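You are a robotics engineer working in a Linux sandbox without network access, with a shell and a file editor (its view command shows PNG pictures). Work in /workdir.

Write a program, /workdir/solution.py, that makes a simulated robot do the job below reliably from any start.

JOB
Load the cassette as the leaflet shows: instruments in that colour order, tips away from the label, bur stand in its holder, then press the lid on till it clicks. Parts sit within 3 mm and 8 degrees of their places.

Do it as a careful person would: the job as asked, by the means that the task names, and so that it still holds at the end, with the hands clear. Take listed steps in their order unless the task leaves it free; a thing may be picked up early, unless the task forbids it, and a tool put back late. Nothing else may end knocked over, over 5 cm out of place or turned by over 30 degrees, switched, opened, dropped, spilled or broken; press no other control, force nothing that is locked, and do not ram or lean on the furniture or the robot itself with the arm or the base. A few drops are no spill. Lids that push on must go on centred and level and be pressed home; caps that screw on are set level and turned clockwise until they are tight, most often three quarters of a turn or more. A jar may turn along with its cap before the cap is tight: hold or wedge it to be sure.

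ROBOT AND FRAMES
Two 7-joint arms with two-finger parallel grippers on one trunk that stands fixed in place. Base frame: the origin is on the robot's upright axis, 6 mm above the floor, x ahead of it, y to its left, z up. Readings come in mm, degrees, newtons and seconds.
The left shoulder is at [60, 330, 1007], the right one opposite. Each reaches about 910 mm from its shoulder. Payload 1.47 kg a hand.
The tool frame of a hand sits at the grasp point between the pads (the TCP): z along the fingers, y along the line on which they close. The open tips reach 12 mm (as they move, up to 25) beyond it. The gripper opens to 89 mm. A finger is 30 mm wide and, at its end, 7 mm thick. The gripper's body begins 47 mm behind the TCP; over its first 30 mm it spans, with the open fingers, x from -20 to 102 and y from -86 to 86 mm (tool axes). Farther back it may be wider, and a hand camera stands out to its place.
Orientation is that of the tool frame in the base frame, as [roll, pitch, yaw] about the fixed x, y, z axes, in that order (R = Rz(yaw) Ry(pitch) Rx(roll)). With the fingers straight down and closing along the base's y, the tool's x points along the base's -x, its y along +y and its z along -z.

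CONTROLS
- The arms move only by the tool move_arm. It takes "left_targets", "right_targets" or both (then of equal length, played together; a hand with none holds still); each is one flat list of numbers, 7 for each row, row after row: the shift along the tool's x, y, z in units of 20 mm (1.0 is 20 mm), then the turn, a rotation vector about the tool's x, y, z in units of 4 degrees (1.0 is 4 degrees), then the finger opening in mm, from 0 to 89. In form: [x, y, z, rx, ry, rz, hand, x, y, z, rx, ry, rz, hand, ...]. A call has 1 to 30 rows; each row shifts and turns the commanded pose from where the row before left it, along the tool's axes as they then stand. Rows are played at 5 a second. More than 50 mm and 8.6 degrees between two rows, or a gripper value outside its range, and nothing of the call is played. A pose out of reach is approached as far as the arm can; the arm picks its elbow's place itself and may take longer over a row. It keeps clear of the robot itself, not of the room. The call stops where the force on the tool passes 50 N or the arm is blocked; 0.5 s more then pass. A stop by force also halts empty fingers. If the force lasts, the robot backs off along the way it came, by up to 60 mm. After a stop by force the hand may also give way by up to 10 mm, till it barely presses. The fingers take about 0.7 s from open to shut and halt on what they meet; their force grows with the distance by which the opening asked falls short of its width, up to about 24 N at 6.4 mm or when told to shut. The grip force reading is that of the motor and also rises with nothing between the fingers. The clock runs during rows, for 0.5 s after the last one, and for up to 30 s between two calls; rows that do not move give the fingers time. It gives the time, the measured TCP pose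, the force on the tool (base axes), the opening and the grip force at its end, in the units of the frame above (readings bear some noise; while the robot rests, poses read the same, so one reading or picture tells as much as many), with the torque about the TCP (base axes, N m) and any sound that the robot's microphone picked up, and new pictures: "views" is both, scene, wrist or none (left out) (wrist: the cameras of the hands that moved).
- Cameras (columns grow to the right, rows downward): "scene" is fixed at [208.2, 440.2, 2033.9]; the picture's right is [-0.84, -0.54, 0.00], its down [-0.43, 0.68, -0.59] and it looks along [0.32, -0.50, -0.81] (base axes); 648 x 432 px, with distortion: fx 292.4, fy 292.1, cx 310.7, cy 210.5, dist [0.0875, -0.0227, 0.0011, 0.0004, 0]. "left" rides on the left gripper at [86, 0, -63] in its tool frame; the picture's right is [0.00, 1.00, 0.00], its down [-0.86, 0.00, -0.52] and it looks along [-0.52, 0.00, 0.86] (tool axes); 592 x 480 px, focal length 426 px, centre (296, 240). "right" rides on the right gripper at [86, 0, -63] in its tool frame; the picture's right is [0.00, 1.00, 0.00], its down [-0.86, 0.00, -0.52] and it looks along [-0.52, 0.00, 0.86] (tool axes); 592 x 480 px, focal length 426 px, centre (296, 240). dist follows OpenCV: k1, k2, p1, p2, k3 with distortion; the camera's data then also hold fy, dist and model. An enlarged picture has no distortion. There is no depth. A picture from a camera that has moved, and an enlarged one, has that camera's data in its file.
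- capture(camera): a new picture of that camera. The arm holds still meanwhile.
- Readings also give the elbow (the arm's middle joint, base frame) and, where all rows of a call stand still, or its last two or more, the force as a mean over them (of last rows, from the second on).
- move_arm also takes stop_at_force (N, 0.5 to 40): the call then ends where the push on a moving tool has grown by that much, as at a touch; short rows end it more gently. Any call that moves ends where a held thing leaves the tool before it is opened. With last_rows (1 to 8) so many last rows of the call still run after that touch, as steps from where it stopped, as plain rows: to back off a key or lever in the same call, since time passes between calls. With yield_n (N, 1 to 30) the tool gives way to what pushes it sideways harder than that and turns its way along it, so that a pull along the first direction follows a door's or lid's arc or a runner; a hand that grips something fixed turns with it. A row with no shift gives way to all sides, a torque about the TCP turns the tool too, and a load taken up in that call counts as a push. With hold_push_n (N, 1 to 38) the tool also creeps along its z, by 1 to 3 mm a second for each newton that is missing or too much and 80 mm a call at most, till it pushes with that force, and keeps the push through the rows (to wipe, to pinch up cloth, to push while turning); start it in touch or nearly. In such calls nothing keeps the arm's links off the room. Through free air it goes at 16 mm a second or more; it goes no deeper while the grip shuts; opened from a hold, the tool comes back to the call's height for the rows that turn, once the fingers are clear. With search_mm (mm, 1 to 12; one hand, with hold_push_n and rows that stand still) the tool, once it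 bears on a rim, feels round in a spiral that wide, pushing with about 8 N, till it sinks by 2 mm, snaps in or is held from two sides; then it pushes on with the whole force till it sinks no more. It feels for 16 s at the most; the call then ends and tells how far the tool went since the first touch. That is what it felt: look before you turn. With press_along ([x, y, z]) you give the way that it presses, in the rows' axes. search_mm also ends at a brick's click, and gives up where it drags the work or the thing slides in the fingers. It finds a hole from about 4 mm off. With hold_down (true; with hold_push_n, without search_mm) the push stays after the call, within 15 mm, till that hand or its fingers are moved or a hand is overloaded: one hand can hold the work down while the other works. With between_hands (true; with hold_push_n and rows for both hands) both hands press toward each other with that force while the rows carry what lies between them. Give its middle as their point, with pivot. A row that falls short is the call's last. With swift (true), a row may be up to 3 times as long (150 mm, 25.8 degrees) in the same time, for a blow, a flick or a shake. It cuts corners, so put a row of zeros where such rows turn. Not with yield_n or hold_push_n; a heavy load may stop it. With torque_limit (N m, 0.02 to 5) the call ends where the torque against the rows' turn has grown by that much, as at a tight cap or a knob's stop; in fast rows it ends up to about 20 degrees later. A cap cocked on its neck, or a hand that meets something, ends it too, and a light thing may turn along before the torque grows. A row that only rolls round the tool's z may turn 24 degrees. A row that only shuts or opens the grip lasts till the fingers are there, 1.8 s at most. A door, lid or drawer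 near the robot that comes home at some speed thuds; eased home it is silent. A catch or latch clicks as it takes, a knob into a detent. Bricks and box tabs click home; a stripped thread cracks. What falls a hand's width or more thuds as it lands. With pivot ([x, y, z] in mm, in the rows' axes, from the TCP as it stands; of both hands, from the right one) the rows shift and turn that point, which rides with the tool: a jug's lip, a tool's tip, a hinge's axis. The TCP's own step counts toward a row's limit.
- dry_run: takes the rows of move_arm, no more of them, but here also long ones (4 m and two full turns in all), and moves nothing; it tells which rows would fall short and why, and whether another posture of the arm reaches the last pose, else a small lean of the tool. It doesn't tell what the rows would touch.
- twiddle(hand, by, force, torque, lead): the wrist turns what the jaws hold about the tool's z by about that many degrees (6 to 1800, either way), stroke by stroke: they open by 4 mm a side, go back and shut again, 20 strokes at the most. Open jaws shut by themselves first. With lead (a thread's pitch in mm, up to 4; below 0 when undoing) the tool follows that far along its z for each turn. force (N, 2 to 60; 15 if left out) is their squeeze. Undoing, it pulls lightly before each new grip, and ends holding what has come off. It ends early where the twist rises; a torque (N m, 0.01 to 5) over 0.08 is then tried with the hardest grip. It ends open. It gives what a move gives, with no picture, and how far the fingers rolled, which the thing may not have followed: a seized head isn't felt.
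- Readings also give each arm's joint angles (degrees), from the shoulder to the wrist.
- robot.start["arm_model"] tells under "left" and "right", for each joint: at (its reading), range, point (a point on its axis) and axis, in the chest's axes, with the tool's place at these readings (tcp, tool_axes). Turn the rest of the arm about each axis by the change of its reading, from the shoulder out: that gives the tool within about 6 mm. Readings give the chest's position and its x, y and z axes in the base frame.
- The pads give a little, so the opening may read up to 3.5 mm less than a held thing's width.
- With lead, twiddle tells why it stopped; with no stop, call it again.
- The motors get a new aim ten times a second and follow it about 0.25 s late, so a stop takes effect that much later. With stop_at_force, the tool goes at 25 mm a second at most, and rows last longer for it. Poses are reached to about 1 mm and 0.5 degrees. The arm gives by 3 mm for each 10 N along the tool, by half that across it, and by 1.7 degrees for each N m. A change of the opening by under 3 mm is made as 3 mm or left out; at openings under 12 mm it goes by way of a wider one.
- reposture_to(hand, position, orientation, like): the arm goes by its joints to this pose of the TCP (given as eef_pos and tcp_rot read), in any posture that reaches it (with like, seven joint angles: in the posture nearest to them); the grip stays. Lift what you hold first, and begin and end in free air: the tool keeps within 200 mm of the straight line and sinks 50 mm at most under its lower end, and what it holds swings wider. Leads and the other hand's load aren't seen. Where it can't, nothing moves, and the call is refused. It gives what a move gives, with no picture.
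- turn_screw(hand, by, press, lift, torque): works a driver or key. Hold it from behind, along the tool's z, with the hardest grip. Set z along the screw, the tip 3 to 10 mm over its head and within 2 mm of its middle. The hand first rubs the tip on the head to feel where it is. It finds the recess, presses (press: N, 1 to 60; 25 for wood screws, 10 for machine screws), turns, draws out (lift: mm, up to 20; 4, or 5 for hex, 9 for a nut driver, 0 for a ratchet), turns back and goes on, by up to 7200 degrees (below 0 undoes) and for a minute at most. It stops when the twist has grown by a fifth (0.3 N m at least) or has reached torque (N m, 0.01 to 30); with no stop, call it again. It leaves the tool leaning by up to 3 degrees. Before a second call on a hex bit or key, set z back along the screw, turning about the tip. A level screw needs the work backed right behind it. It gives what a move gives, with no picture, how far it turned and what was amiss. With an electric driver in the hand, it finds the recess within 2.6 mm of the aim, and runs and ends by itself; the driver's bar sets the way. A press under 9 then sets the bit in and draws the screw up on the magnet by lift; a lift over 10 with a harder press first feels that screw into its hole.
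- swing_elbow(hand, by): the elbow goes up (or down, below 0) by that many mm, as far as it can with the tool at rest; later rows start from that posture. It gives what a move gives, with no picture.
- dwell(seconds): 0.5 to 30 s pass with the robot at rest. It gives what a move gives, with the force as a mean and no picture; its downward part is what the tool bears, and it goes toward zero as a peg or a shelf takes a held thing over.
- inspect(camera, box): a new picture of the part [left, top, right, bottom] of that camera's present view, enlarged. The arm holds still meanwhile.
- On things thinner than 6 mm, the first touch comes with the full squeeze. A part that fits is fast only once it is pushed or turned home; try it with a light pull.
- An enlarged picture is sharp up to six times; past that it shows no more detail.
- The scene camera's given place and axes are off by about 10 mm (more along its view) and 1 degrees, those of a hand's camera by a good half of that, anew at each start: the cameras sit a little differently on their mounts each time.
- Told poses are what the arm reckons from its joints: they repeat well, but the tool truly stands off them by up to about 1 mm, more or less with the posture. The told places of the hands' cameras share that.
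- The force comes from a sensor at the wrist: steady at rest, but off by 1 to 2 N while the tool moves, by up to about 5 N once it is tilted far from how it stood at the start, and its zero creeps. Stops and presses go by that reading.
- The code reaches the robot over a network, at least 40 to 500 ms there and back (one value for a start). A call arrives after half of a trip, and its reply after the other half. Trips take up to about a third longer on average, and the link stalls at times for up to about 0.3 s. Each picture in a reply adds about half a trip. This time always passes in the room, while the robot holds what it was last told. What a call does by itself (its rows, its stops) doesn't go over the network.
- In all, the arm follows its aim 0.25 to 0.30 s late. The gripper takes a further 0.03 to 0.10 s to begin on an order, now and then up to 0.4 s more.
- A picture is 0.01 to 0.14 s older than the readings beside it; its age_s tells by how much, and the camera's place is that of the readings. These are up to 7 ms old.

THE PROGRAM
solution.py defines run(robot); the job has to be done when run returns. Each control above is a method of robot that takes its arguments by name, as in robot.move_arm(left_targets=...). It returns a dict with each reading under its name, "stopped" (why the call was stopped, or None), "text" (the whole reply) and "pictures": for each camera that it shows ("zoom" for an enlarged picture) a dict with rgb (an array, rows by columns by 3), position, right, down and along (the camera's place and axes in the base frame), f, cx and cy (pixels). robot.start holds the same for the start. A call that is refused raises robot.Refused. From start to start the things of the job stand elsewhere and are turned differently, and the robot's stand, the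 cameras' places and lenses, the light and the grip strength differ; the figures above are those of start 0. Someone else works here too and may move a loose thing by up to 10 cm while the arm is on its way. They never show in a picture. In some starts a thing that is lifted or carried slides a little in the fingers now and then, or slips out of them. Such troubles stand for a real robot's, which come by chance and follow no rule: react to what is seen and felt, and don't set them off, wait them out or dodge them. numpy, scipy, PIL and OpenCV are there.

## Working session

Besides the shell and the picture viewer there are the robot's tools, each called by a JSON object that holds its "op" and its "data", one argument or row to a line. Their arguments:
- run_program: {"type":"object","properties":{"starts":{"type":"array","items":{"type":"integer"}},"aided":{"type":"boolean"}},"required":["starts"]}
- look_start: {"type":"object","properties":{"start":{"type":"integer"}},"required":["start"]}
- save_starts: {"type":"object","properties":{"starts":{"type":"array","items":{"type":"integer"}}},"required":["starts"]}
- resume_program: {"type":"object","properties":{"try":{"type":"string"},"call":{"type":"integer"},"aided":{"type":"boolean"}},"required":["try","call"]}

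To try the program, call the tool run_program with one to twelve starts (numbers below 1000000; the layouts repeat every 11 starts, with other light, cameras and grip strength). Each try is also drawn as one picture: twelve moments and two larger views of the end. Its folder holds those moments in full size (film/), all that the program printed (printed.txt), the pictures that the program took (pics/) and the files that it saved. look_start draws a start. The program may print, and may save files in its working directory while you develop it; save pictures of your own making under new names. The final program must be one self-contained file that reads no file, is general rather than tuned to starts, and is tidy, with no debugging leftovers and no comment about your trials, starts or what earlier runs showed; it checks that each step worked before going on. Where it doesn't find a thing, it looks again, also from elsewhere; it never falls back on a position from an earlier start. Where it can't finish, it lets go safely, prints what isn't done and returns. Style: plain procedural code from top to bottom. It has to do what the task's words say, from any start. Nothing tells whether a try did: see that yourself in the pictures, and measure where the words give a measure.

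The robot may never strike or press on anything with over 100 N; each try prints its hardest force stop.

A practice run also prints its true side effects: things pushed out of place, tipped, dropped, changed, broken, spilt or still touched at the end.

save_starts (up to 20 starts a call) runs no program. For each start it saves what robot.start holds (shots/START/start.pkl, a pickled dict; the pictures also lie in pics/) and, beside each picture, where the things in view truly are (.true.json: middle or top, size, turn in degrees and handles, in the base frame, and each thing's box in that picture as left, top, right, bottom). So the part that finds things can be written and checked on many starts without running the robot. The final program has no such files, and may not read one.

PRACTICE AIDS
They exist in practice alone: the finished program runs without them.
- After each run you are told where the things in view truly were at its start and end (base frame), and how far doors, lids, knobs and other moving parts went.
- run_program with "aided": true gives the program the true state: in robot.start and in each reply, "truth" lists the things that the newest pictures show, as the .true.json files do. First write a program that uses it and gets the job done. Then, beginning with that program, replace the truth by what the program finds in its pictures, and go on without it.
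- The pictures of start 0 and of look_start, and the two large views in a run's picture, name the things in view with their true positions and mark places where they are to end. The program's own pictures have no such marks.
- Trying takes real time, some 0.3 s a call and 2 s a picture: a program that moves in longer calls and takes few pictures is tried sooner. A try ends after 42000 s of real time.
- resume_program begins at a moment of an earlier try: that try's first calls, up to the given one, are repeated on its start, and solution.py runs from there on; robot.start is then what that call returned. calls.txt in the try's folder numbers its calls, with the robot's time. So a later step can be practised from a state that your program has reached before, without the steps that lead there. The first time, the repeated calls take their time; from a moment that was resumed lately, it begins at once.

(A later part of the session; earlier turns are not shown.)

```bash
cd /workdir/dev; cat parts/45_leaflet.py parts/50_looking.py parts/60_plan.py
```

```text
# ---------------------------------------------------------------- reading the leaflet

def rainbow_spot(picture):
    """The pixel round which all the handle colours lie closest together."""
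    nearness = [cv2.GaussianBlur(colour_map(picture, name), (0, 0), 25)
                for name in INSTRUMENTS if name != "black"]
    _, strength, _, spot = cv2.minMaxLoc(np.min(nearness, axis=0))
    return spot if strength > 0.001 else None


def colour_order(picture):
    """The colours of a row of eight upright bars from left to right, or None."""
    maps = cv2.resize(np.dstack([colour_map(picture, name) for name in INSTRUMENTS]),
                      None, fx=0.5, fy=0.5)
    height, width = maps.shape[:2]
    best = (0.3, None)
    for angle in range(-40, 41, 4):
        turning = cv2.getRotationMatrix2D((width / 2, height / 2), angle, 1)
        bars = np.array([cv2.dilate(cv2.blur(cv2.warpAffine(one, turning, (width, height)), (3, 61)),
                                    np.ones((1, 5), np.uint8))[40:-40:8] for one in cv2.split(maps)])
        bars = 2 * bars - bars.max(0) * 1.0 - 0.2 * (bars.sum(0) - bars)
        for pitch in np.arange(9, 28, 0.4):
            columns = np.arange(width - 8 * pitch)[:, None] + pitch * np.arange(8)
            evidence = bars[:, :, columns.round().astype(int)]
            weakest = np.minimum(evidence.max(3).min(0), evidence.max(0).min(2))
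            row, first = np.unravel_index(weakest.argmax(), weakest.shape)
            order = [INSTRUMENTS[i] for i in evidence[:, row, first].argmax(0)]
            if weakest.max() > best[0] and len(set(order)) == 8:
                best = (weakest.max(), order)
    return best[1]


def read_leaflet():
    """The colour order that the leaflet draws; in its drawing the holder is on the right."""
    behind = state["where"]["cassette"][1, 3]
    for lean, aside in itertools.product((50, 42), (0, -200, 200, -400, 400)):
        hand = nearer_hand([820, behind + aside])
        picture = overview(hand, [820, behind + aside], 1230, lean)
        spot = rainbow_spot(picture)
        if spot is None:
            continue
        left, top = np.clip(np.array(spot) - [99, 80], 0, [592 - 198, 480 - 160]).tolist()
        reply = call("inspect", camera=hand, box=[left, top, left + 198, top + 160])
        order = colour_order(prepare(reply["pictures"]["zoom"], hand))
        if order:
            return order
    raise RuntimeError("the leaflet cannot be read")


# ---------------------------------------------------------------- going to look

def table_height():
    return state["where"]["cassette"][2, 3] - FLOOR_HEIGHT


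def nearer_hand(point):
    return "left" if point[1] > 0 else "right"


def middle_of(name):
    return apply(state["where"][name], centre_of(name))


def over_cassette(point, margin=0):
    local = apply(inv(state["where"]["cassette"]), point)
    return bool((abs(local[:2]) < np.add(WALL[1], margin)).all())


def overview(hand, spot, height=1170, lean=31):
    """A picture from above a spot; with the usual lean the camera looks straight down."""
    eye = np.array([max(spot[0], 640), spot[1], height])
    pose = tool_pose(eye, bearing(eye - SHOULDER[hand]), lean) @ twist(*-CAMERA_AT)
    travel(hand, within_reach(hand, pose), OPEN)
    return look(hand)


def viewpoint(hand, orientation, target, distance):
    """The tool pose, clear of all on the table, that has a target in the middle of the view."""
    pose = frame(orientation[:3, :3], target) @ twist(*-(CAMERA_AT + distance * CAMERA_ALONG))
    rise = table_height() + 62 - lowest_point(pose, OPEN)
    return within_reach(hand, twist(z=max(rise, 0)) @ pose)


def stereo(hand, pose):
    """A picture from beside a tool pose and one from the pose itself."""
    aside = [twist(*side * 60 * unit(pose[:2, 1])) @ pose for side in (-1, 1)]
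    pictures = []
    for stop in (max(aside, key=lambda other: min(slack(hand, other), 120)), pose):
        travel(hand, within_reach(hand, stop), OPEN)
        pictures.append(look(hand))
    return pictures


def search_spots(name):
    """Where to look for a thing: where it was last, then all over the table."""
    spots = [(730, 0), (730, -280), (730, 280), (640, -130), (640, 150), (830, -150),
             (760, -500), (760, 500), (830, 150)]
    if name not in state["where"]:
        return spots
    last = middle_of(name)[:2]
    return [last] + sorted(spots, key=lambda spot: norm(spot - last))


def set_cassette(pose):
    """Note the cassette's pose. What lies in it goes along."""
    pose = twist(*pose[:3, 3], rz=bearing(pose[:, 0]))
    where = state["where"]
    if "cassette" in where:
        change = pose @ inv(where["cassette"])
        for name in [name for name in where if over_cassette(middle_of(name))]:
            where[name] = change @ where[name]
    where["cassette"] = pose


def find_cassette():
    for spot in search_spots("cassette"):
        picture = overview(nearer_hand(spot), spot)
        seen = detect_plate("cassette", picture, np.arange(700, 810, 12))
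        if seen:
            return set_cassette(seen[0])
    raise RuntimeError("the cassette is not to be seen")


def track_cassette(picture):
    """Refresh the cassette's pose from a close picture. False if it is no longer there."""
    before = state["where"]["cassette"]
    pose, holes, _ = fit_plate("cassette", picture, before, np.array([3, 3, 0.3, 0.02, 0.02, 1]))
    if len(holes) < 8 or norm(apply(pose, holes) - apply(before, holes), axis=1).mean() > 2.5:
        return False
    places = hole_places(12)
    if (~has_hole("cassette", places[measure_holes(picture, pose, places, 2)[0]])).sum() > 3:
        return False
    set_cassette(pose)
    return True


def sight(name, picture):
    """The score and rough pose of the best match for a thing in a picture."""
    if name == "lid":
        seen = detect_plate("lid", picture, table_height() + np.arange(14, 55, 10))
        return (1, seen[0]) if seen else (0, None)
    return detect_part(name, picture, table_height() + (12 if name == "stand" else 19))


def find(name):
    """Look for a thing from above, from more and more places until it is seen well enough."""
    best = (0.12, None)
    for count, spot in enumerate(search_spots(name)):
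        best = max(best, sight(name, overview(nearer_hand(spot), spot)), key=lambda one: one[0])
        if best[0] > 0.55 - 0.05 * count:
            break
    if best[1] is None:
        raise RuntimeError(f"{title(name)} is not to be seen")
    state["where"][name] = best[1]


def views_all_round(hand, target):
    """Pictures of a point from four sides, as far as the arm gets there."""
    outward = bearing(target - SHOULDER[hand])
    poses = np.array([viewpoint(hand, tool_pose(target, outward + heading, lean, side), target, 190)
                      for heading, lean, side in grid(range(-100, 101, 20), range(-6, 55, 12),
                                                      (-25, 0, 25))])
    rays = unit(target - poses[:, :3] @ np.r_[CAMERA_AT, 1])
    off_centre = norm(rays - poses[:, :3, :3] @ CAMERA_ALONG, axis=1)
    costs = reach_costs(hand, twist(z=-15) @ poses) / 50 + 5 * off_centre ** 2
    pictures = []
    for side in (90, 180, 270, 0):
        wanted = unit(np.r_[direction(outward + side), -1.2])
        travel(hand, poses[np.argmin(costs + norm(rays - wanted, axis=1))], OPEN)
        pictures.append(look(hand))
    return pictures


def examine_fallen_stand(hand):
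    """Measure the bur stand however it lies. False if it is not where it was thought to be."""
    pictures = views_all_round(hand, middle_of("stand"))
    steps = np.arange(-40, 41, 2)
    points = middle_of("stand") + 10 * UP + grid(steps, steps, steps)
    votes = sum(sample(colour_map(picture, "stand"), project(picture, np.eye(4), points), 0)
                for picture in pictures)
    middle = points[ndimage.gaussian_filter(votes.reshape([len(steps)] * 3) ** 3, 4.5).argmax()]
    level = twist(*middle, rz=bearing(state["where"]["stand"][:, 1]) - 90)
    guesses = [level @ twist(rx=pitch) @ twist(ry=roll) @ twist(*-centre_of("stand"))
               for pitch in range(-60, 91, 30) for roll in range(0, 180, 45)]
    pose, share = max((fit_part("stand", pictures, guess, np.full(6, 20), combine=np.mean)
                       for guess in guesses), key=lambda fit: fit[1])
    if share < 0.4:
        return False
    pose = burs_up(pictures, pose)
    state["stand_upright"] = pose[2, 2] > np.cos(np.radians(4))
    if state["stand_upright"]:
        pose = twist(*pose[:3, 3], rz=bearing(pose[:, 0]))
    state["where"]["stand"] = pose
    return True


def examine(name, hand, orientation):
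    """Measure a thing's pose from close by. False if it is not near where it was thought to be."""
    if name == "lid":
        travel(hand, viewpoint(hand, orientation, middle_of(name), 275), OPEN)
        picture = look(hand)
        yaws = bearing(state["where"][name][:, 0]) + np.arange(-6, 7, 3)
        seen = detect_plate(name, picture, middle_of(name)[2] + np.array([-5, 0, 5]), yaws)
        if seen:
            state["where"][name] = seen[0]
        return bool(seen)
    if name == "stand" and not state["stand_upright"]:
        return examine_fallen_stand(hand)
    pictures = stereo(hand, viewpoint(hand, orientation, middle_of(name), 175))
    if over_cassette(middle_of(name), -10) and not track_cassette(pictures[1]):
        find_cassette()
        return False
    spread = np.array([20, 20, 20, 0.02, 0.02, 20] if name == "stand" else [20, 20, 20, 20, 0.01, 20])
    pose, share = fit_part(name, pictures, state["where"][name], spread)
    if share < 0.7:
        other = detect_part(name, pictures[1], middle_of(name)[2])[1]
        if other is not None:
            pose, share = max((pose, share), fit_part(name, pictures, other, spread),
                              key=lambda fit: fit[1])
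    pose, share = fit_part(name, pictures, tip_first(name, pictures, pose), spread, (6, 4))
    if share < 0.45:
        return False
    state["where"][name] = pose if name == "stand" else unrolled(pose)
    return True


def unrolled(pose):
    """An instrument's pose with its x axis level."""
    across = unit(np.cross(pose[:3, 1], UP))
    return frame(np.c_[across, pose[:3, 1], np.cross(across, pose[:3, 1])], pose[:3, 3])


def fit_mount(hand, views, felt=None):
    """Solve for how the camera sits on the hand, and for the cassette's pose."""
    def residuals(values):
        state["mount"][hand] = twist(*values[:6])
        pose = twist(*values[6:9], rz=values[9])
        misses = [(project(picture, pose, holes) - pixels).ravel() for picture, holes, pixels in views]
        height = [] if felt is None else [300 * (values[8] - felt)]
        return np.concatenate(misses + [values[:6] / 10, height])

    known = state["where"]["cassette"]
    result = least_squares(residuals, np.r_[np.zeros(6), known[:3, 3], bearing(known[:, 0])])
    error = np.sqrt(np.mean(residuals(result.x) ** 2))
    if error < 1.5:
        set_cassette(twist(*result.x[6:9], rz=result.x[9]))
    else:
        state["mount"][hand] = np.eye(4)
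    return error < 1.5


def feel_floor(hand):
    """The height at which the shut fingertips touch the cassette's floor, or None."""
    cassette = state["where"]["cassette"]
    poses = [cassette @ tool_pose([x, y, fingertip(0)], heading)
             for x in (-105, 105) for y in (-62, 62) for heading in (0, 180)]
    pose = max(poses, key=lambda one: min(slack(hand, one), 60) - abs(wrist_angle(hand, one)) / 10)
    if slack(hand, pose) < 8 or not travel(hand, within_reach(hand, twist(z=50) @ pose), 0):
        return None
    if not track_cassette(look(hand)):
        return None
    stopped_early = move(hand, (twist(z=6) @ pose, 5), stop_at_force=4)["stopped"]
    touched = not stopped_early and move(hand, (twist(z=-6) @ pose, 0.7), stop_at_force=3)["stopped"]
    height = tool(hand)[2, 3] - fingertip(0)
    move(hand, (twist(z=60) @ pose, 20))
    return height if touched else None


def calibrate(hand):
    """Find how a hand's camera sits, from views all round the cassette and a touch on its floor."""
    for _ in range(3):
        cassette, views = state["where"]["cassette"], []
        outward = bearing(cassette[:3, 3] - SHOULDER[hand])
        for heading, lean in ((125, 3), (60, 26), (0, 10), (-60, 26), (-125, 3)):
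            orientation = tool_pose([0, 0, 0], outward + SIDE[hand] * heading, lean)
            travel(hand, viewpoint(hand, orientation, cassette[:3, 3], 250), OPEN)
            picture = look(hand)
            seen = detect_plate("cassette", picture, cassette[2, 3] + np.arange(-30, 31, 6),
                                bearing(cassette[:, 0]) + np.arange(-3, 4, 3))
            if seen:
                views.append((picture, *seen[1:]))
        if len(views) >= 4 and fit_mount(hand, views) and fit_mount(hand, views, feel_floor(hand)):
            return
        find_cassette()
    raise RuntimeError(f"the {hand} camera cannot be calibrated")


def survey():
    """Find the instruments, the bur stand, the lid and the board that the instruments lie on."""
    pictures = {hand: overview(hand, (730, 270 * side)) for hand, side in SIDE.items()}
    for name in INSTRUMENTS + ["stand", "lid"]:
        score, pose = sight(name, pictures["left" if name == "lid" else "right"])
        if score > 0.25:
            state["where"][name] = pose
        if score < 0.6:
            find(name)
    poses = np.array([state["where"][name] for name in INSTRUMENTS])
    along = np.median(poses[:, :2, 0] * np.sign(poses[:, :1, 0]), axis=0)
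    middle = np.median(poses[:, :2, 3], axis=0)
    state["board"] = twist(*middle, table_height(), rz=bearing(along))


# ---------------------------------------------------------------- choosing a grasp

def kind_of(name):
    return "instrument" if name in INSTRUMENTS else name


def title(name):
    return {"stand": "the bur stand", "lid": "the lid"}.get(name, f"the {name} instrument")


def seat(name):
    """Where a thing belongs, in the cassette's frame."""
    if name in INSTRUMENTS:
        return twist(SLOTS[state["order"].index(name)], z=SEAT_HEIGHT["instrument"])
    return twist(*(HOLDER if name == "stand" else WALL)[0], SEAT_HEIGHT[name])


def goal_of(name):
    return state["where"]["cassette"] @ seat(name)


def balls(pose, points, radius):
    return np.c_[apply(pose, points), np.full(len(points), radius)]


def rim(middle, halves, heights):
    xs, ys = [np.linspace(-half, half, int(half / 2) + 2) for half in halves]
    return np.r_[grid(xs, ys[[0, -1]], heights), grid(xs[[0, -1]], ys, heights)] + [*middle, 0]


def body(name, pose):
    """A thing's shape as balls: rows of x, y, z and radius."""
    if name == "cassette":
        return np.r_[balls(pose, rim(*WALL[:2], [4, 12, 20, WALL[2] - 1]), 1),
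                     balls(pose, rim(*HOLDER[:2], [HOLDER[2] - 2.3]), 2.3),
                     balls(pose, grid(range(-130, 80, 4), [-30, 30], [6, 13.5]), 3.3)]
    if name == "board":
        return np.r_[balls(pose, rim((24, 0), (155, 105), [8]), 2.5),
                     balls(pose, grid(range(-122, 123, 4), [-30, 30], [11, 18.5]), 3.3)]
    if name == "lid":
        return np.r_[balls(pose, grid(range(-132, 133, 12), range(-90, 91, 12), [-6]), 7),
                     balls(pose, grid(range(-24, 25, 6), [0], [11]), 7)]
    if name == "stand":
        return balls(pose, grid([-7, 0, 7], range(-20, 21, 5), [5, 12, 20]), 5)
    return np.r_[balls(pose, grid([0], range(-78, 40, 4), [0]), 6),
                 balls(pose, grid([0], range(46, 83, 4), [0]), 3)]


def lowest_point(poses, gap):
    """The height of the lowest corner of the fingers at these tool poses."""
    corners = np.concatenate([grid([-half, half], [-gap / 2 - thick, gap / 2 + thick],
                                   [fingertip(gap) - back]) for back, thick, half in FINGER])
    return (poses[..., 2, :3] @ corners.T).min(-1) + poses[..., 2, 3]


def grasps_for(kind):
    """The ways to hold a kind of thing: the tool's pose in its frame, widths and a cost."""
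    if kind == "instrument":
        ways = itertools.product((90, 270), (0, 5, -5, 10, -10, 15, -15, 20, -20, 25, -25, 32, -32),
                                 (0, 6, -6, 12, -12, 18, -18, 25, 32, 40), (3, 5, 7, 9, 11),
                                 (0, -15, -30, -52, -68, 15, 28))
    elif kind == "stand":
        ways = itertools.product(np.add.outer([0, 90, 180, 270], [0, -12, 12]).ravel(), (0, 3, -3),
                                 range(-18, 55, 4), (7, 9, 12, 14), (0,))
    else:
        ways = itertools.product((0, 90, 180, 270), (0,), range(-18, 37, 3), (14,), (0,))
    grasps = []
    for heading, side, lean, bite, along in ways:
        width, top = {"instrument": (12, 0), "lid": (14, 18), "stand": (24, 16)}[kind]
        cost = (side / 28) ** 2 + abs(along) / 20 + 2 * (along != 0)
        if kind == "stand":
            width = STAND_SIZE[1 - round(heading / 90) % 2]
            cost += 3 * (width > 30) + 8 * (heading % 90 != 0) + abs(side)
        elif kind == "lid" and heading % 180:
            width, cost = 62, cost + 2
        elif kind == "instrument":
            cost += 0.8 * (heading == 270)
        slope = np.sin(np.radians(lean))
        cost += 0.25 * max(0, (6.5 if kind == "instrument" else 8.5) - bite + 9 * abs(slope)) ** 2
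        # The point of the fingertip that is set over the grip moves toward its lower corner.
        anchor = -15 * np.clip(lean / 40, -1, 1)
        height = 15 * abs(slope) + anchor * slope - bite
        pose = (twist(0, along, top, rz=heading) @ twist(rx=side) @ twist(z=height, ry=-lean)
                @ twist(rx=180) @ twist(-anchor, 0, -fingertip(width)))
        spare = 5.5 if kind == "instrument" else 8 if heading % 90 == 0 else 20
        grasps.append({"pose": pose, "width": width, "gap": width + spare, "cost": cost,
                       "exact": heading % 90 == 0})
    return grasps + (fallen_stand_grasps() if kind == "stand" else [])


def fallen_stand_grasps():
    """Further ways to hold the bur stand: from its sides, its ends and below."""
    grasps = []
    for heading, lean, offset, depth in itertools.product(range(0, 360, 90), range(-174, 180, 6),
                                                          (-8, 0, 8), (-4, 0, 4)):
        width = STAND_SIZE[1 - heading // 90 % 2]
        pose = (tool_pose(centre_of("stand"), heading, lean)
                @ twist(offset, 0, depth - fingertip(width)))
        if not -18 <= lean <= 54:
            grasps.append({"pose": pose, "width": width, "gap": width + 8, "exact": False,
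                           "cost": 4 + abs(offset) / 8 + (4 - depth) ** 2 / 16})
    return grasps


def reach_costs(hand, poses):
    """How awkward these tool poses are for an arm; infinite where they cannot be taken."""
    spare, turn = slack(hand, twist(z=15) @ poses), abs(wrist_angle(hand, poses))
    tilt = np.degrees(np.arccos(np.clip(-poses[:, 2, 2], -1, 1)))
    housing = poses[:, 2, :3] @ grid([-20, 102], [-86, 86], [-47]).T + poses[:, 2, 3:]
    possible = ((spare > 4) & (turn < WRIST_LIMIT) & (tilt < 56)
                & (housing.min(1) > table_height() + 37))
    costs = np.maximum(12 - spare, 0) / 8 + np.maximum(turn - 120, 0) / 15 + (tilt / 22.5) ** 2
    return np.where(possible, costs, np.inf)


def clearance_cost(pose, gap, obstacles, floor):
    """Grows as the open fingers at a tool pose come close to other things."""
    x, y, z = apply(inv(pose), obstacles[:, :3]).T
    room = lowest_point(pose, gap) - floor + 1
    for back, thick, half in FINGER:
        outside = np.maximum([abs(x) - half, abs(y) - gap / 2 - thick, z - fingertip(gap) + back], 0)
        room = (norm(outside, axis=0) - obstacles[:, 3]).min(initial=room)
    return np.inf if room < 0 else 2 * max(0, 2.5 - room) ** 2


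def surroundings(name, pose):
    """The balls of all else near a thing at a pose, and the height of the ground there."""
    others = dict(state["where"], board=state["board"])
    obstacles = np.concatenate([body(other, others[other]) for other in others if other != name])
    own = body(name, pose)
    floor = np.clip((own[:, 2] - own[:, 3]).min(), table_height(), table_height() + FLOOR_HEIGHT)
    return obstacles[norm(obstacles[:, :3] - apply(pose, centre_of(name)), axis=1) < 110], floor


def best_grasp(name, origin, target, exact, limit):
    """The cheapest (cost, hand, grasp) that works at both poses, or None."""
    grasps = [grasp for grasp in state["grasps"][kind_of(name)] if grasp["exact"] or not exact]
    poses, costs = (np.array([grasp[key] for grasp in grasps]) for key in ("pose", "cost"))
    around = [(end, surroundings(name, end)) for end in (origin, target)]
    best = None
    for hand in SIDE:
        totals = costs + reach_costs(hand, origin @ poses) + reach_costs(hand, target @ poses)
        for failed_hand, failed in state["failed"]:
            difference = abs(origin @ poses - failed) * [60, 60, 60, 1]
            totals += 4 * (failed_hand == hand) * np.exp(-(difference.max((1, 2)) / 10) ** 2)
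        for index in np.argsort(totals):
            if totals[index] >= limit:
                break
            grasp = grasps[index]
            cost = totals[index] + sum(clearance_cost(end @ grasp["pose"], grasp["gap"], *things)
                                       for end, things in around)
            if cost < limit:
                limit, best = cost, (cost, hand, grasp)
    return best


def in_the_way(name, pose):
    """The other loose things that take up the room of a part at this pose."""
    own, found = body(name, pose), []
    for other in set(INSTRUMENTS + ["stand"]) - {name} if name != "lid" else ():
        theirs = body(other, state["where"][other])
        gaps = norm(own[:, None, :2] - theirs[:, :2], axis=2) - own[:, 3:] - theirs[:, 3]
        if gaps.min() < 1:
            found.append(other)
    return sorted(found)


def rests(name):
    """Free places where a part can be put down to take it anew."""
    if name == "lid":
        return []
    if name == "stand":
        places = [twist(z=4 - BOARD_SEAT_HEIGHT) @ notch @ twist(y=y, rz=turn)
                  for notch in list(state["notches"].values())[::2]
                  for y in (-67, 67) for turn in range(0, 360, 45)]
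    else:
        slots = [] if in_the_way(name, goal_of(name)) else list(map(goal_of, INSTRUMENTS))
        places = [notch @ twist(rz=turn)
                  for notch in list(state["notches"].values()) + slots for turn in (0, 180)]
    return [place for place in places if not in_the_way(name, place)]


def tipped(pose, turn):
    """The bur stand on level ground, this many degrees nearer to upright than at a pose."""
    x, y, z = pose[2, :3]
    axis, angle = ("rx", bearing([z, y])) if abs(y) > 0.75 else ("ry", bearing([z, -x]))
    attitude = twist(**{axis: np.sign(angle) * max(abs(angle) - turn, 0)})
    return twist(z=-apply(attitude, np.r_[corners_of("stand"), BURS])[:, 2].min()) @ attitude


def tipping_moves(pose, places):
    """Moves that set the fallen bur stand on an edge from which it tips toward upright."""
    return [(place @ tipped(pose, turn), penalty, None)
            for turn, penalty in ((64, 0), (56, 3), (47, 10)) for place in places]


def cheapest_move(name, origin, moves, limit):
    """The best (cost, hand, grasp, target) of moves given as (target, penalty, moves to follow)."""
    best = None
    for target, penalty, onward in moves:
        exact = over_cassette(target[:3, 3])
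        first = limit > penalty and best_grasp(name, origin, target, exact, limit - penalty)
        if not first:
            continue
        second = cheapest_move(name, target, onward, limit - penalty - first[0]) if onward else [0]
        if second:
            limit = penalty + first[0] + second[0]
            best = (limit, *first[1:], target)
    return best


def plan(name):
    """The next move of a thing as (hand, grasp, target): to its seat, or to a rest on the way."""
    origin, goal = state["where"][name], goal_of(name)
    detour = 7 + 5 * state["rested"].count(name)
    if name == "stand" and origin[2, 2] < np.cos(np.radians(12)):
        moves = tipping_moves(origin, rests(name))
        for rest in rests(name):
            on_the_spot = [rest @ twist(rz=turn) for turn in range(0, 360, 45)]
            moves.append((rest @ tipped(origin, 0), detour + 8, tipping_moves(origin, on_the_spot)))
    else:
        home = [(goal @ twist(rz=turn), 0, None) for turn in ([0] if name in INSTRUMENTS else [0, 180])]
        moves = [] if in_the_way(name, goal) else list(home)
        moves += [(rest, detour, home) for rest in rests(name)]
    best = cheapest_move(name, origin, moves, 70)
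    return best and best[1:]
```

```bash
cd /workdir/dev; cat parts/70_handle.py parts/80_job.py; cat wrap.py build.py; ls; ls ..; ls ../tries 2>/dev/null
```

```text
# ---------------------------------------------------------------- picking up and putting down

def holding(hand, grasp):
    return abs(reading(hand, "finger_gap") - grasp["width"]) < 4


def withdraw(hand):
    """Draw the fingers back along their length, then up."""
    back = state["aim"][hand] @ twist(z=-18)
    rise = max(10, table_height() + 60 - lowest_point(back, state["gap"][hand]))
    move(hand, (back, 5), (within_reach(hand, twist(z=rise) @ back), 20))


def raised(name, hand, pose, hold):
    """The tool pose that holds a thing above a pose, high enough to be carried."""
    own = body(name, pose)
    lowest = min((own[:, 2] - own[:, 3]).min(), lowest_point(pose @ hold, 12) + 3)
    rise = max(table_height() + CARRY_HEIGHT - lowest, 20)
    return within_reach(hand, twist(z=rise) @ pose @ hold, 3)


def pick_up(name, hand, grasp):
    """Grip a thing and lift it. Returns the tool's pose in its frame, or None if it isn't held."""
    origin = state["where"][name]
    pose = origin @ grasp["pose"]
    above = within_reach(hand, twist(z=22) @ pose @ twist(z=-22), 2)
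    arrived = travel(hand, above, grasp["gap"])
    if arrived:
        arrived = not (move(hand, (pose @ twist(z=-22), 5), (pose @ twist(z=-14), 4),
                            stop_at_force=4)["stopped"]
                       or move(hand, (pose, 2.5), stop_at_force=4)["stopped"]) and is_at(hand, pose)
    if arrived:
        set_gap(hand, 0, rows=4)
    if not (arrived and holding(hand, grasp)):
        state["failed"].append((hand, pose))
        set_gap(hand, grasp["gap"])
        withdraw(hand)
        return None
    # The pads centre the thing between them; any other error of the tool stays in the hold.
    error = inv(pose) @ tool(hand)
    hold = grasp["pose"] @ twist(error[0, 3], 0, error[2, 3], ry=turn_of(error)[1])
    move(hand, (twist(z=12) @ pose, 3), (raised(name, hand, origin, hold), 10))
    return hold if holding(hand, grasp) else None


def lower(name, hand, target, hold):
    """Lower a held thing until it bears, feeling round for a tight seat. Tells whether it sits."""
    shifts, force, tolerance = [(0, 0)], 3, 9
    if name not in INSTRUMENTS and over_cassette(target[:3, 3]):
        shifts += [1.5 * direction(angle) for angle in (90, 270, 0, 180, 45, 135, 225, 315)]
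        force, tolerance = 6, 2.5
    for shift in shifts:
        pose = target @ twist(*shift) @ hold
        if not move(hand, (twist(z=13 if name == "lid" else 9) @ pose, 4), stop_at_force=4)["stopped"]:
            move(hand, (twist(z=-force) @ pose, 0.9), stop_at_force=force)
        height = tool(hand)[2, 3] - pose[2, 3]
        if reading(hand, "finger_gap") < 6 or not -4.5 < height < 14:
            break
        if height < tolerance:
            return True
    return False


def let_go(name, hand, grasp, hold):
    state["where"][name] = tool(hand) @ inv(hold)
    set_gap(hand, grasp["width"] + (4.5 if name in INSTRUMENTS else 7), rows=4)
    withdraw(hand)


def follow_cassette(hand):
    """Find the cassette again with a thing in the hand, by looking from higher up."""
    here = state["aim"][hand]
    for distance in (300, 400):
        travel(hand, viewpoint(hand, here, middle_of("cassette"), distance))
        seen = detect_plate("cassette", look(hand), [middle_of("cassette")[2]])
        if seen:
            set_cassette(seen[0])
            return True
    return False


def carry(name, hand, grasp, hold, target):
    """Take the held thing to a target and let it go; if it finds no seat there, take it back.

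    Returns False if it left the fingers on the way.
    """
    origin = state["where"][name]
    local = inv(state["where"]["cassette"]) @ target if over_cassette(target[:3, 3]) else None
    for _ in range(3):
        arrived = travel(hand, raised(name, hand, target, hold), step=CARRY_STEP)
        if not (arrived and holding(hand, grasp)):
            break
        picture = look(hand)
        if local is not None:
            in_view = name == "lid" or track_cassette(picture)
            if not (in_view or follow_cassette(hand)):
                break
            target = state["where"]["cassette"] @ local
            if not np.isfinite(reach_costs(hand, (target @ hold)[None])[0]) and not in_view:
                break
            if not in_view:
                continue
        if lower(name, hand, target, hold):
            let_go(name, hand, grasp, hold)
            return True
        if name == "lid":
            break
    if holding(hand, grasp):
        state["failed"].append((hand, origin @ grasp["pose"]))
        move(hand, (raised(name, hand, tool(hand) @ inv(hold), hold), 10))
        travel(hand, raised(name, hand, origin, hold), step=CARRY_STEP)
    if not holding(hand, grasp):
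        state["where"][name] = tool(hand) @ inv(hold)
        withdraw(hand)
        return False
    move(hand, (twist(z=8) @ origin @ hold, 4), (twist(z=-3) @ origin @ hold, 1), stop_at_force=4)
    let_go(name, hand, grasp, hold)
    find_cassette()
    return True


# ---------------------------------------------------------------- the job

def misplacement(name):
    """How far a thing is from its seat, in mm; two degrees count as one mm."""
    error = inv(goal_of(name)) @ state["where"][name]
    if name in INSTRUMENTS:
        angle = np.degrees(np.arccos(np.clip(error[1, 1], -1, 1)))
    else:
        angle = min(norm(turn_of(error @ twist(rz=turn))) for turn in (0, 180))
    return max(norm(error[:3, 3] * [0.7, 1, 0.6]), angle / 2)


def put_in_place(name, waiting=()):
    """Move a thing until it is seen to sit in its place."""
    seen_from = None
    for attempt in range(20):
        if seen_from and misplacement(name) < (3 if name == "lid" else min(1.5 + attempt / 12, 2.5)):
            state.update(failed=[], rested=[], decoys=[])
            return
        blockers = [other for other in in_the_way(name, goal_of(name)) if other not in waiting]
        if blockers and not over_cassette(middle_of(name), 15):
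            put_in_place(blockers[0], (*waiting, name))
            seen_from = None
        step = plan(name)
        if step:
            hand, grasp, target = step
            pose = state["where"][name] @ grasp["pose"]
        elif seen_from:
            raise RuntimeError(f"{title(name)} cannot be gripped where it lies")
        else:
            hand = nearer_hand(middle_of(name))
            pose = tool_pose(middle_of(name), bearing(middle_of(name) - SHOULDER[hand]), 30)
        # A thing is gripped only right after a look from where the hand will come down on it.
        if seen_from and seen_from[0] == hand and is_near(seen_from[1], pose):
            seen_from = None
            hold = pick_up(name, hand, grasp)
            if hold is None or not carry(name, hand, grasp, hold, target):
                state["stand_upright"] &= name != "stand"
                find(name)
                if name != "lid" and over_cassette(middle_of(name), 80):
                    review_cassette(skip=name)
                continue
            if misplacement(name) > 10:
                state["rested"].append(name)
            pose = state["where"][name] @ grasp["pose"]
        if examine(name, hand, pose):
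            seen_from = (hand, pose)
            note_notch(name)
        else:
            seen_from = None
            state["stand_upright"] &= name != "stand" or not state["decoys"]
            state["decoys"].append(middle_of(name))
            find(name)
    raise RuntimeError(f"{title(name)} does not come to sit in its place")


def is_near(pose, other):
    difference = inv(pose) @ other
    return norm(difference[:3, 3]) < 75 and norm(turn_of(difference)) < 40


def note_notch(name):
    """Keep the place of an instrument that lies in the board's rack, as a rest for later."""
    if name in INSTRUMENTS and name not in state["notches"]:
        pose = state["where"][name]
        local = inv(state["board"]) @ pose
        lined_up = abs(local[1, 1]) > 0.998 and abs(local[1, 3]) < 6 and abs(local[0, 3]) < 125
        if lined_up and abs(local[2, 3] - BOARD_SEAT_HEIGHT) < 3:
            state["notches"][name] = twist(*pose[:3, 3], rz=bearing(pose[:, 0]))


def review_cassette(skip=None):
    """Measure the cassette and the parts in it anew, from a view of the whole of it."""
    hand = nearer_hand(middle_of("cassette"))
    for _ in range(2):
        cassette = state["where"]["cassette"]
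        views = [viewpoint(hand, cassette @ tool_pose([0, 0, 0], heading, 20), cassette[:3, 3], 280)
                 for heading in (90, 270)]
        travel(hand, min(views, key=lambda view: abs(wrist_angle(hand, view))), OPEN)
        picture = look(hand)
        if track_cassette(picture):
            break
        find_cassette()
    for name in INSTRUMENTS + ["stand"]:
        if name != skip and over_cassette(middle_of(name)):
            pose, share = fit_part(name, [picture], state["where"][name],
                                   np.array([5, 5, 0.02, 0.01, 0.01, 5]), (8, 6, 4))
            if share > 0.45:
                state["where"][name] = pose
            else:
                find(name)


def load_parts(names):
    """Put parts in their places, until a look at the whole cassette shows them all there."""
    for tolerance in (2.5, 2.3, 2.5, 2.7, 2.9):
        astray = [name for name in names if misplacement(name) > tolerance]
        if not astray:
            return
        for name in astray:
            put_in_place(name)
        review_cassette()
    raise RuntimeError("the parts do not stay in their places")


def press_lid():
    """Press on the lid's handle with shut fingers. Tells whether it was heard to click."""
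    top = state["where"]["lid"] @ twist(z=18)
    hand = nearer_hand(top[:3, 3])
    outward = bearing(top[:3, 3] - SHOULDER[hand])
    for lean in range(0, 30, 2):
        pose = tool_pose(top[:3, 3], outward, lean) @ twist(15 * (lean > 0), 0, -fingertip(0))
        if slack(hand, pose) > 10:
            break
    travel(hand, within_reach(hand, twist(z=30) @ pose), 0)
    move(hand, (twist(z=5) @ pose, 5), (twist(z=-3) @ pose, 1), stop_at_force=4)
    if abs(tool(hand)[2, 3] - pose[2, 3]) < 4:
        for force in (14, 24, 32, 38, 38):
            # The arm bends sideways as it presses, so the tool gives way to that.
            eased = twist(*0.08 * reading(hand, "ft_force")[:2]) @ state["aim"][hand]
            move(hand, *[(eased, 5)] * 10, hold_push_n=force, press_along=(-pose[2, :3]).tolist())
            if state["clicked"]:
                break
        else:
            move(hand, *[(twist(z=-2) @ state["aim"][hand], 0.5)] * 4)
    state["aim"][hand] = tool(hand)
    travel(hand, within_reach(hand, twist(z=50) @ pose))
    return state["clicked"]


def prepare_job():
    for hand in SIDE:
        unfold(hand)
    find_cassette()
    for hand in SIDE:
        calibrate(hand)
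    state["order"] = read_leaflet()
    survey()


def do_job():
    prepare_job()
    load_parts(state["order"])
    state["to_do"].remove("loading the instruments")
    load_parts(state["order"] + ["stand"])
    state["to_do"].remove("loading the bur stand")
    for _ in range(3):
        state["clicked"] = False
        put_in_place("lid")
        if press_lid():
            return
    raise RuntimeError("the lid does not click")


def clear_hand(hand):
    """Set down whatever the hand still holds, and take the hand out of the way."""
    width = float(reading(hand, "finger_gap"))
    if state["gap"][hand] == 0 and width > 5:
        drop = lowest_point(tool(hand), width) - table_height()
        move(hand, (twist(z=-drop) @ state["aim"][hand], 2), stop_at_force=4)
        set_gap(hand, min(width + 10, OPEN))
        withdraw(hand)
    park(hand)


def run(robot):
    state.clear()
    state.update(robot=robot, reading=dict(robot.start), where={}, notches={}, failed=[], rested=[],
                 to_do=["loading the instruments", "loading the bur stand", "closing the lid"],
                 decoys=[], stand_upright=True, clicked=False, gap={hand: OPEN for hand in SIDE},
                 mount={hand: np.eye(4) for hand in SIDE},
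                 grasps={kind: grasps_for(kind) for kind in SEAT_HEIGHT})
    state["aim"] = {hand: tool(hand) for hand in SIDE}
    try:
        do_job()
        print("The cassette is loaded and its lid has clicked home.")
    except (RuntimeError, robot.Refused) as trouble:
        print(f"Stopped: {trouble}. Not done: {', '.join(state['to_do'])}.")
    for hand in SIDE:
        try:
            clear_hand(hand)
        except (RuntimeError, robot.Refused) as trouble:
            print(f"The {hand} hand is not clear: {trouble}.")


# ======== development wrapper ========
import pickle as _pk, time as _tm, traceback as _tb
_LOG=[]
import builtins as _bi
def print(*a):
    with open('trace.txt','a') as _f: _bi.print(*a,file=_f)
    if not str(a[0]).startswith('#'): _bi.print(*a)
class _Rec:
    def __init__(s,r): s._r=r; s.start=r.start; s.Refused=r.Refused
    def __getattr__(s,n):
        def f(**k):
            try: rep=getattr(s._r,n)(**k)
            except s._r.Refused as e:
                _LOG.append((n,k,str(e)));print('#%d REFUSED'%len(_LOG),n,str(e)[:200]);raise
            d=dict(rep);d['pictures']={c:dict(p,rgb=cv2.imencode('.png',p['rgb'])[1]) for c,p in (rep.get('pictures') or {}).items()}
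            _LOG.append((n,k,d))
            if rep.get('stopped') or rep.get('heard'): print('#%d t=%.0f'%(len(_LOG),rep['t']),n,'STOP',str(rep.get('stopped'))[:60],'HEARD',rep.get('heard'))
            return rep
        return f
def _fmt(v):
    if isinstance(v,np.ndarray):
        if v.shape==(4,4): return '<'+' '.join('%.1f'%x for x in np.r_[v[:3,3],Rotation.from_matrix(v[:3,:3]).as_euler('yxz',degrees=True)])+'>'
        return str(np.round(v,2).tolist()) if v.size<=8 else 'arr'
    if isinstance(v,dict): return 'pic' if 'rgb' in v else '{'+', '.join(f'{k}:{_fmt(x)}' for k,x in v.items())+'}'
    if isinstance(v,(list,tuple)): return '('+', '.join(_fmt(x) for x in v[:9])+')'
    if isinstance(v,(float,np.floating)): return '%.2f'%v
    return str(v)
_DEPTH=[0]
def _trace(name):
    g=globals()
    if name not in g: return
    f=g[name]
    def w(*a,**k):
        _DEPTH[0]+=1;t=_tm.process_time()
        try: r=f(*a,**k)
        finally: _DEPTH[0]-=1
        print('#%d'%len(_LOG),' '*_DEPTH[0]+name,' '.join(x for x in a if isinstance(x,str)),'->',_fmt(r),_fmt(state['where'][a[0]]) if name=='examine' else '','[%.1fs]'%(_tm.process_time()-t));return r
    g[name]=w
for _n in TRACE: _trace(_n)
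_run=run
def run(robot):
    try:
        _run(_Rec(robot))
        if robot.start.get('truth'): _Rec(robot).capture(camera='scene')
    except Exception: print(_tb.format_exc())
    finally:
        print('END t',state['reading']['t'],'calls',len(_LOG),'cpu',round(_tm.process_time()))
        if not getattr(robot,'replaying',False) is True: _pk.dump((robot.start,_LOG),open('log.pkl','wb'));_pk.dump({k:state.get(k) for k in('where','mount','order','board','notches')},open('state.pkl','wb'))
import sys,glob,os
D=os.path.dirname(os.path.abspath(__file__))
src=''.join(open(f).read() for f in sorted(glob.glob(D+'/parts/*.py'))).rstrip()+'\n'
open(D+'/sol.py','w').write(src)
if 'lib' in sys.argv: sys.exit()
if 'final' not in sys.argv:
    for f in sys.argv[1:]: src+='\n\n'+open(f).read()
    src+='\nTRACE=%r\n'%open(D+'/trace.txt').read().split()+open(D+'/wrap.py').read()
open(D+'/../solution.py','w').write(src)
base.py
build.py
cal0.py
ch1.py
chaos.py
col0.py
ed.py
ev.py
exp.py
exp1.py
geo0.py
geo1.py
kin.py
ld.py
lg.py
mont.py
parts
reach.py
res.py
rp.py
sol.py
t1.py
t10.py
t2.py
t3.py
t4.py
t5.py
t6.py
t7.py
t8.py
t9.py
tl.py
tr.sh
trace.txt
vf.py
vis0.py
vp.py
wrap.py
dev
pics
runs
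shots
solution.py
start0
```

```bash
cd /workdir/dev; python3 build.py final; cat ld.py tl.py ed.py tr.sh vp.py t6.py t10.py ev.py; cat trace.txt; ls ../runs
```

```text
import pickle,cv2,numpy as np,glob,sys,json,re
from mont import mont
np.set_printoptions(precision=2,suppress=True,linewidth=170)
def rundirs(pat): return sorted(glob.glob(f'/workdir/runs/{pat}*' if '_' not in pat else f'/workdir/runs/{pat}'),key=lambda d:[int(x) for x in re.findall(r'\d+',d)])
def load(d):
    start,L=pickle.load(open(d+'/log.pkl','rb'))
    for n,k,r in L:
        if isinstance(r,dict):
            for p in r['pictures'].values(): p['rgb']=cv2.imdecode(p['rgb'],1)
    return start,L
def pics(d):
    start,L=load(d);R=dict(start);out=[]
    for i,(n,k,r) in enumerate(L):
        if isinstance(r,dict):
            R.update(r);out+=[(i+1,k,dict(R),p) for p in r['pictures'].values()]
    return out
def lab(rgb,t):
    m=np.ascontiguousarray(rgb[...,::-1]);cv2.putText(m,str(t),(5,24),0,.9,(0,0,255),2);return m
import subprocess,sys,time
subprocess.run([sys.executable,'/workdir/dev/build.py','lib'])
from ld import *
from sol import *
import sol
state['mount']={h:np.eye(4) for h in SIDE};state.update(decoys=[],failed=[],rested=[],where={})
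def show(T): return np.r_[T[:3,3],Rotation.from_matrix(T[:3,:3]).as_euler('yxz',degrees=True)]
def prep(k,r,p):
    state['reading']=r;return prepare(p,k['camera'])
def truths(d):
    start,L=load(d);T={}
    for r in [start]+[r for n,k,r in L]:
        if isinstance(r,dict):
            for t in r.get('truth') or []: T[short(t['name'])]=t
    return T
def short(n): return {'open':'cassette','cassette':'lid','gold':'stand','white':'board','filling':'leaflet'}.get(n.split()[0],'tray' if 'lid board' in n else n.split()[0])
def old(run):
    out=[]
    for l in pickle.load(open(f'/workdir/runs/{run}_start2/log.pkl','rb')):
        h=l['hand'];state['reading']={h+'_eef_pos':l['pose'][0],h+'_tcp_rot':Rotation.from_matrix(l['pose'][1]).as_euler('xyz',degrees=True),h+'_finger_gap':l['gap']}
        out.append(dict(prepare(l['pic'],h),tag=l['tag'],truth={short(t['name']):t for t in l['truth'] or []}))
    state['mount']={'left':twist(2.09,-2.77,-.35,-.37,-.4,-1.16),'right':twist(.5,1.9,1.4,-.14,.19,-.65)}
    return out
def rect(pic,T,w,h,s=2,img=None):
    u,v=np.meshgrid(np.arange(-w,w,1/s),np.arange(h,-h,-1/s));uv=project(pic,T,np.dstack([u,v,0*u])).astype('f4')
    return cv2.remap(pic['rgb'] if img is None else img,uv,None,cv2.INTER_CUBIC)
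def dots(m,uv,c=(0,255,0),s=1,r=1):
    for p in np.reshape(uv,(-1,2)):
        if np.isfinite(p).all() and abs(p).max()<5000: cv2.circle(m,tuple(np.round(((p+.5)*s-.5)*16).astype(int).tolist()),16*r,c,-1,cv2.LINE_AA,4)
    return m
import glob
def sub(a,b,n=1):
    hits=[f for f in glob.glob('/workdir/dev/parts/*.py') if a in open(f).read()]
    assert len(hits)==1 or (n==0 and hits),(len(hits),a)
    for f in hits:
        s=open(f).read();assert n==0 or s.count(a)==n,(s.count(a),a);open(f,'w').write(s.replace(a,b))
def fn(name,text):
    import re
    for f in glob.glob('/workdir/dev/parts/*.py'):
        s=open(f).read();m=re.search(r'^def %s\(.*?(?=^def |^# ---|\Z)'%name,s,re.S|re.M)
        if m: open(f,'w').write(s[:m.start()]+(text.strip('\n')+'\n\n\n' if text else '')+s[m.end():]);return
    raise KeyError(name)
#!/bin/bash
# tr.sh run from to
grep -v "track_cassette  -> True\|carry.*True" /workdir/runs/$1/trace.txt | awk -v a=${2:-0} -v b=${3:-99999} '{n=substr($1,2)+0} (n>=a&&n<=b)||substr($1,1,1)!="#"' | sed 's/, gap.*cost/ cost/; s/, exact:True//; s/ \[0\..s\]//; s/move_arm STOP stopped in//; s/HEARD None//; s/the force on the tool.*HEARD/F HEARD/; s/: the force on the tool.*/ F/; s/misplacement/mis/'| cut -c1-150
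"view pictures: run:call ..."
from ld import *
ims=[];C={};sc=1;cols=2
for a in sys.argv[1:]:
    if ':' not in a: cols=int(a);sc=2/cols;continue
    run,cs=a.split(':')
    if run not in C: C[run]={p[0]:p[3] for p in pics(rundirs(run)[0])}
    ims+=[lab(C[run][int(c)]['rgb'],c) for c in cs.split(',')]
mont(ims,cols,'/tmp/a.png',sc*.9)
from tl import *
for d in rundirs(sys.argv[1]):
  P={p[0]:p[1:] for p in pics(d)};S=pickle.load(open(d+'/state.pkl','rb'));state.update(S);C=S['where']['cassette']
  for l in open(d+'/trace.txt'):
    w=l.split()
    if len(w)>2 and w[1]=='examine' and w[2]!='lid':
        c=int(w[0][1:]);n=w[2];cs=[k for k in P if k<=c][-2:]
        pp=[prep(*P[k]) for k in cs];t={short(t['name']):t for t in P[cs[1]][1]['truth']}.get(n)
        if not t: continue
        T=twist(*t['centre'],rz=t['yaw'])@twist(z=-12.5*(n=='stand'))
        spread = np.array([20, 20, 20, 0.5, 0.5, 20] if n == "stand" else [20, 20, 20, 20, 0.01, 20])
        pose,sh=fit_part(n,pp,T,spread)
        print(c,n,t['size'],'%.2f'%sh,show(inv(T)@pose),show(inv(C)@pose)[:3] if over_cassette(pose[:3,3]) else pose[2,3]-table_height())
from tl import *
HALF=dict(blue=.25,yellow=.5,green=.5,orange=1.5,red=2,purple=2,pink=.5,black=.5)
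data=[]
for d in sum([rundirs(a) for a in sys.argv[1:]],[]):
  P={p[0]:p[1:] for p in pics(d)};S=pickle.load(open(d+'/state.pkl','rb'));state.update(S);C=S['where']['cassette'];seen=set()
  for l in open(d+'/trace.txt'):
    w=l.split()
    if len(w)>2 and w[1]=='examine' and w[2] in INSTRUMENTS:
        c=int(w[0][1:]);n=w[2];cs=[k for k in P if k<=c][-2:]
        t={short(t['name']):t for t in P[cs[1]][1]['truth']}.get(n)
        if not t or t['tilt']!=90 or tuple(t['centre']) in seen: continue
        seen.add(tuple(t['centre']));pp=[prep(*P[k]) for k in cs]
        T=twist(*t['centre'],rz=t['yaw'])@twist(y=HALF[n],z=(t['size'][1]-12)/2)
        data.append((n,pp,T,S,over_cassette(T[:3,3])))
def ev(res=False):
    E=[];Rr=[]
    for n,pp,T,S,inc in data:
        state.update(S);pose,sh=fit_part(n,pp,T,np.array([20,20,20,20,.01,20]),(10,6,4));e=show(inv(T)@pose)
        if abs(e[1])>5: continue
        E.append(np.r_[e[[0,1,2,4]],sh,pose[2,3]-table_height(),inc])
        if res and n!='black':
          pose=fit_part(n,pp,T,np.array([20,.01,20,.01,.01,20]),(6,4))[0]
          for p in pp:
            pts,nr,px,f=measure_outline(n,p,colour_map(p,n),unhidden(p),pose,5);dist=apply(inv(camera(p))@pose,pts)[:,2]
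            Rr.append(np.c_[pts[:,1],((px-project(p,pose,pts))*nr).sum(1)*dist/p['f'],abs(nr[:,1])][f])
    E=np.array(E)
    for k in(0,1): print(k,(E[:,-1]==k).sum(),np.median(E[E[:,-1]==k],0)[:-1],E[E[:,-1]==k].std(0)[:-1])
    if res:
        Rr=np.concatenate(Rr);b=[-85,-83.9,-81,-70,-55,-40,-30,-20,-10,0,10,20,30,39,41.9,43]
        print([(b[i],round(float(np.median(Rr[(Rr[:,0]>=b[i])&(Rr[:,0]<b[i+1]),1])),2)) for i in range(len(b)-1) if ((Rr[:,0]>=b[i])&(Rr[:,0]<b[i+1])).any()],'ends',np.median(Rr[(Rr[:,2]>.85)&(Rr[:,0]<0),1]),np.median(Rr[(Rr[:,2]>.85)&(Rr[:,0]>0),1]))
if __name__=='__main__': ev(True)
from tl import *
HALF=dict(blue=0,yellow=.5,green=.5,orange=1.5,red=2,purple=2,pink=.5,black=.5)
order='blue yellow green orange red purple pink black'.split()
for d in rundirs(sys.argv[1]):
    try: start,L=pickle.load(open(d+'/log.pkl','rb'))
    except Exception as e: print(d,e);continue
    S=pickle.load(open(d+'/state.pkl','rb'));T={};rel={};ev=[];F=0
    for i,(n,k,r) in enumerate(L):
        if not isinstance(r,dict): ev.append(f'#{i+1}REF');continue
        tr={short(t['name']):t for t in r.get('truth') or []};T.update(tr)
        for m in tr:
            if 'cassette' in T: rel[m]=(tr[m],T['cassette'])
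        if r.get('stopped') and 'left the tool' in r['stopped']: ev.append(f'#{i+1}DROP')
        if r.get('heard'): ev.append(f'#{i+1}{r["heard"]}')
    o=d.split('/')[-1]
    for m in order+['stand','lid']:
        if m not in rel: continue
        t,c=rel[m];my=bearing(S['where']['cassette'][:,0]);yaw=my if abs(wrap(my-c['yaw']))<.8 else c['yaw']
        C=twist(*c['centre'],rz=yaw);p=apply(inv(C),t['centre'])-([-108+25*order.index(m),-HALF[m],2] if m in order else [104,0,2.5] if m=='stand' else [0,0,22])
        dy=wrap(t['yaw']-yaw);dy=dy if m in order else wrap(2*dy)/2
        o+=f" {m[:3]}({p[0]:.1f},{p[1]:.1f},{p[2]:.0f};{dy:.0f},{t['tilt']-(90 if m in order else 0):.0f})"+('!!' if norm(p)>2.5 or abs(dy)>5 or abs(t['tilt']-(90 if m in order else 0))>7 else '')
    print(o,*ev,'|',open(d+'/trace.txt').read().strip().split('\n')[-1])
find_cassette fit_mount feel_floor read_leaflet sight examine track_cassette plan pick_up lower carry misplacement review_cassette press_lid follow_cassette
examine_fallen_stand burs_up
002_start2
003_start2
004_start2
005_start2
006_start2
007_start2
008_start0
008_start1
008_start10
008_start13
008_start3
008_start4
008_start5
008_start6
008_start7
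008_start8
008_start9
009_start3
010_start3
011_start0
011_start2
012_start0
013_start0
013_start4
014_start4
015_start5
015_start8
```

```bash
cd /workdir/dev; ./tr.sh 015_start8 480 600
```

```text
#481 examine black right -> True <728.0 -54.4 752.0 0.0 0.6 153.8>
#481 mis black -> 89.67 
#481 plan black -> (right, {pose:<-5.5 16.3 20.7 -162.0 -15.0 90.0>, width:12 cost:5.14}, <608.3 -264.9 753.1 0.0 0.0 174.9>)  [6.7s]
#486 pick_up black right -> <-5.7 15.9 21.3 -161.5 -15.0 90.0> 
#490 t=1073  row 14 (right hand) F
#490  lower black right -> True 
#492 mis black -> 284.80 
#496 examine black right -> True <611.1 -222.0 753.2 -0.0 -0.0 -4.4>
#496 mis black -> 246.18 
#496 plan black -> (right, {pose:<2.0 -52.4 23.3 -174.0 -5.0 -90.0>, width:12 cost:9.56}, <747.0 -15.4 751.2 0.0 0.0 -25.9>) 
#501 pick_up black right -> <2.1 -52.1 23.9 -174.2 -5.0 -90.0> 
#505 t=1098  row 13 (right hand) F
#505  lower black right -> True 
#507 mis black -> 0.63 
#511 examine black right -> True <728.1 -54.1 752.2 0.0 0.5 154.0>
#511 mis black -> 89.76 
#511 plan black -> (right, {pose:<-5.5 16.3 20.7 -162.0 -15.0 90.0>, width:12 cost:5.14}, <608.3 -264.9 753.1 0.0 0.0 174.9>)  [6.8s]
#516 pick_up black right -> <-5.7 16.2 21.2 -162.2 -15.0 90.0> 
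#520 t=1130  row 12 (right hand) F
#520  lower black right -> True 
#522 mis black -> 284.78 
#526 examine black right -> True <611.6 -222.0 752.1 -0.0 -0.3 -4.8>
#526 mis black -> 246.04 
#526 plan black -> (right, {pose:<2.0 -52.4 23.3 -174.0 -5.0 -90.0>, width:12 cost:9.56}, <746.8 -15.2 751.2 0.0 0.0 -25.9>) 
#531 pick_up black right -> <2.1 -52.5 23.6 -174.0 -5.0 -90.0> 
#535 t=1156  row 14 (right hand) F
#535  lower black right -> True 
#537 mis black -> 0.15 
#541 examine black right -> True <728.5 -53.3 752.1 0.0 1.0 153.6>
#541 mis black -> 89.45 
#541 plan black -> (right, {pose:<-5.5 16.3 20.7 -162.0 -15.0 90.0>, width:12 cost:5.14}, <608.3 -264.9 753.1 0.0 0.0 174.9>)  [6.0s]
#546 pick_up black right -> <-5.2 15.6 19.6 -162.0 -15.0 90.0> 
#550 t=1186  row 12 (right hand) F
#550  lower black right -> True 
#552 mis black -> 285.66 
#556 examine black right -> True <610.7 -222.6 753.1 -0.0 -0.0 -4.8>
#556 mis black -> 246.76 
#556 plan black -> (right, {pose:<2.0 -52.4 23.3 -174.0 -5.0 -90.0>, width:12 cost:9.56}, <746.9 -15.6 751.0 0.0 0.0 -25.9>) 
#561 pick_up black right -> <2.0 -52.6 23.4 -174.3 -5.0 -90.0> 
#565 t=1211  row 13 (right hand) F
#565  lower black right -> True 
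#567 mis black -> 1.07 
#571 examine black right -> True <728.6 -53.4 751.4 0.0 0.7 153.9>
#571 mis black -> 89.62 
#571 plan black -> (right, {pose:<-5.5 16.3 20.7 -162.0 -15.0 90.0>, width:12 cost:5.14}, <608.3 -264.9 753.1 0.0 0.0 174.9>)  [5.8s]
#576 pick_up black right -> <-5.4 16.9 20.2 -162.1 -15.0 90.0> 
#580 t=1242  row 13 (right hand) F
#580  lower black right -> True 
#582 mis black -> 286.16 
#586 examine black right -> True <610.4 -222.6 753.3 0.0 0.1 -4.7>
#586 mis black -> 247.32 
#586 plan black -> (right, {pose:<2.0 -52.4 23.3 -174.0 -5.0 -90.0>, width:12 cost:9.56}, <747.0 -15.1 751.1 0.0 0.0 -25.9>) 
#591 pick_up black right -> <2.0 -52.1 23.4 -174.0 -5.0 -90.0> 
#595 t=1266  row 13 (right hand) F
#595  lower black right -> True 
#597 mis black -> 0.90 
Stopped: the black instrument does not come to sit in its place. Not done: loading the instruments, loading the bur stand, closing the lid.
END t 1391.1 calls 663 cpu 140
```

```bash
cd /workdir/dev; python3 vp.py 015_start8:539,541,554,556
```

```text
(no output)
```

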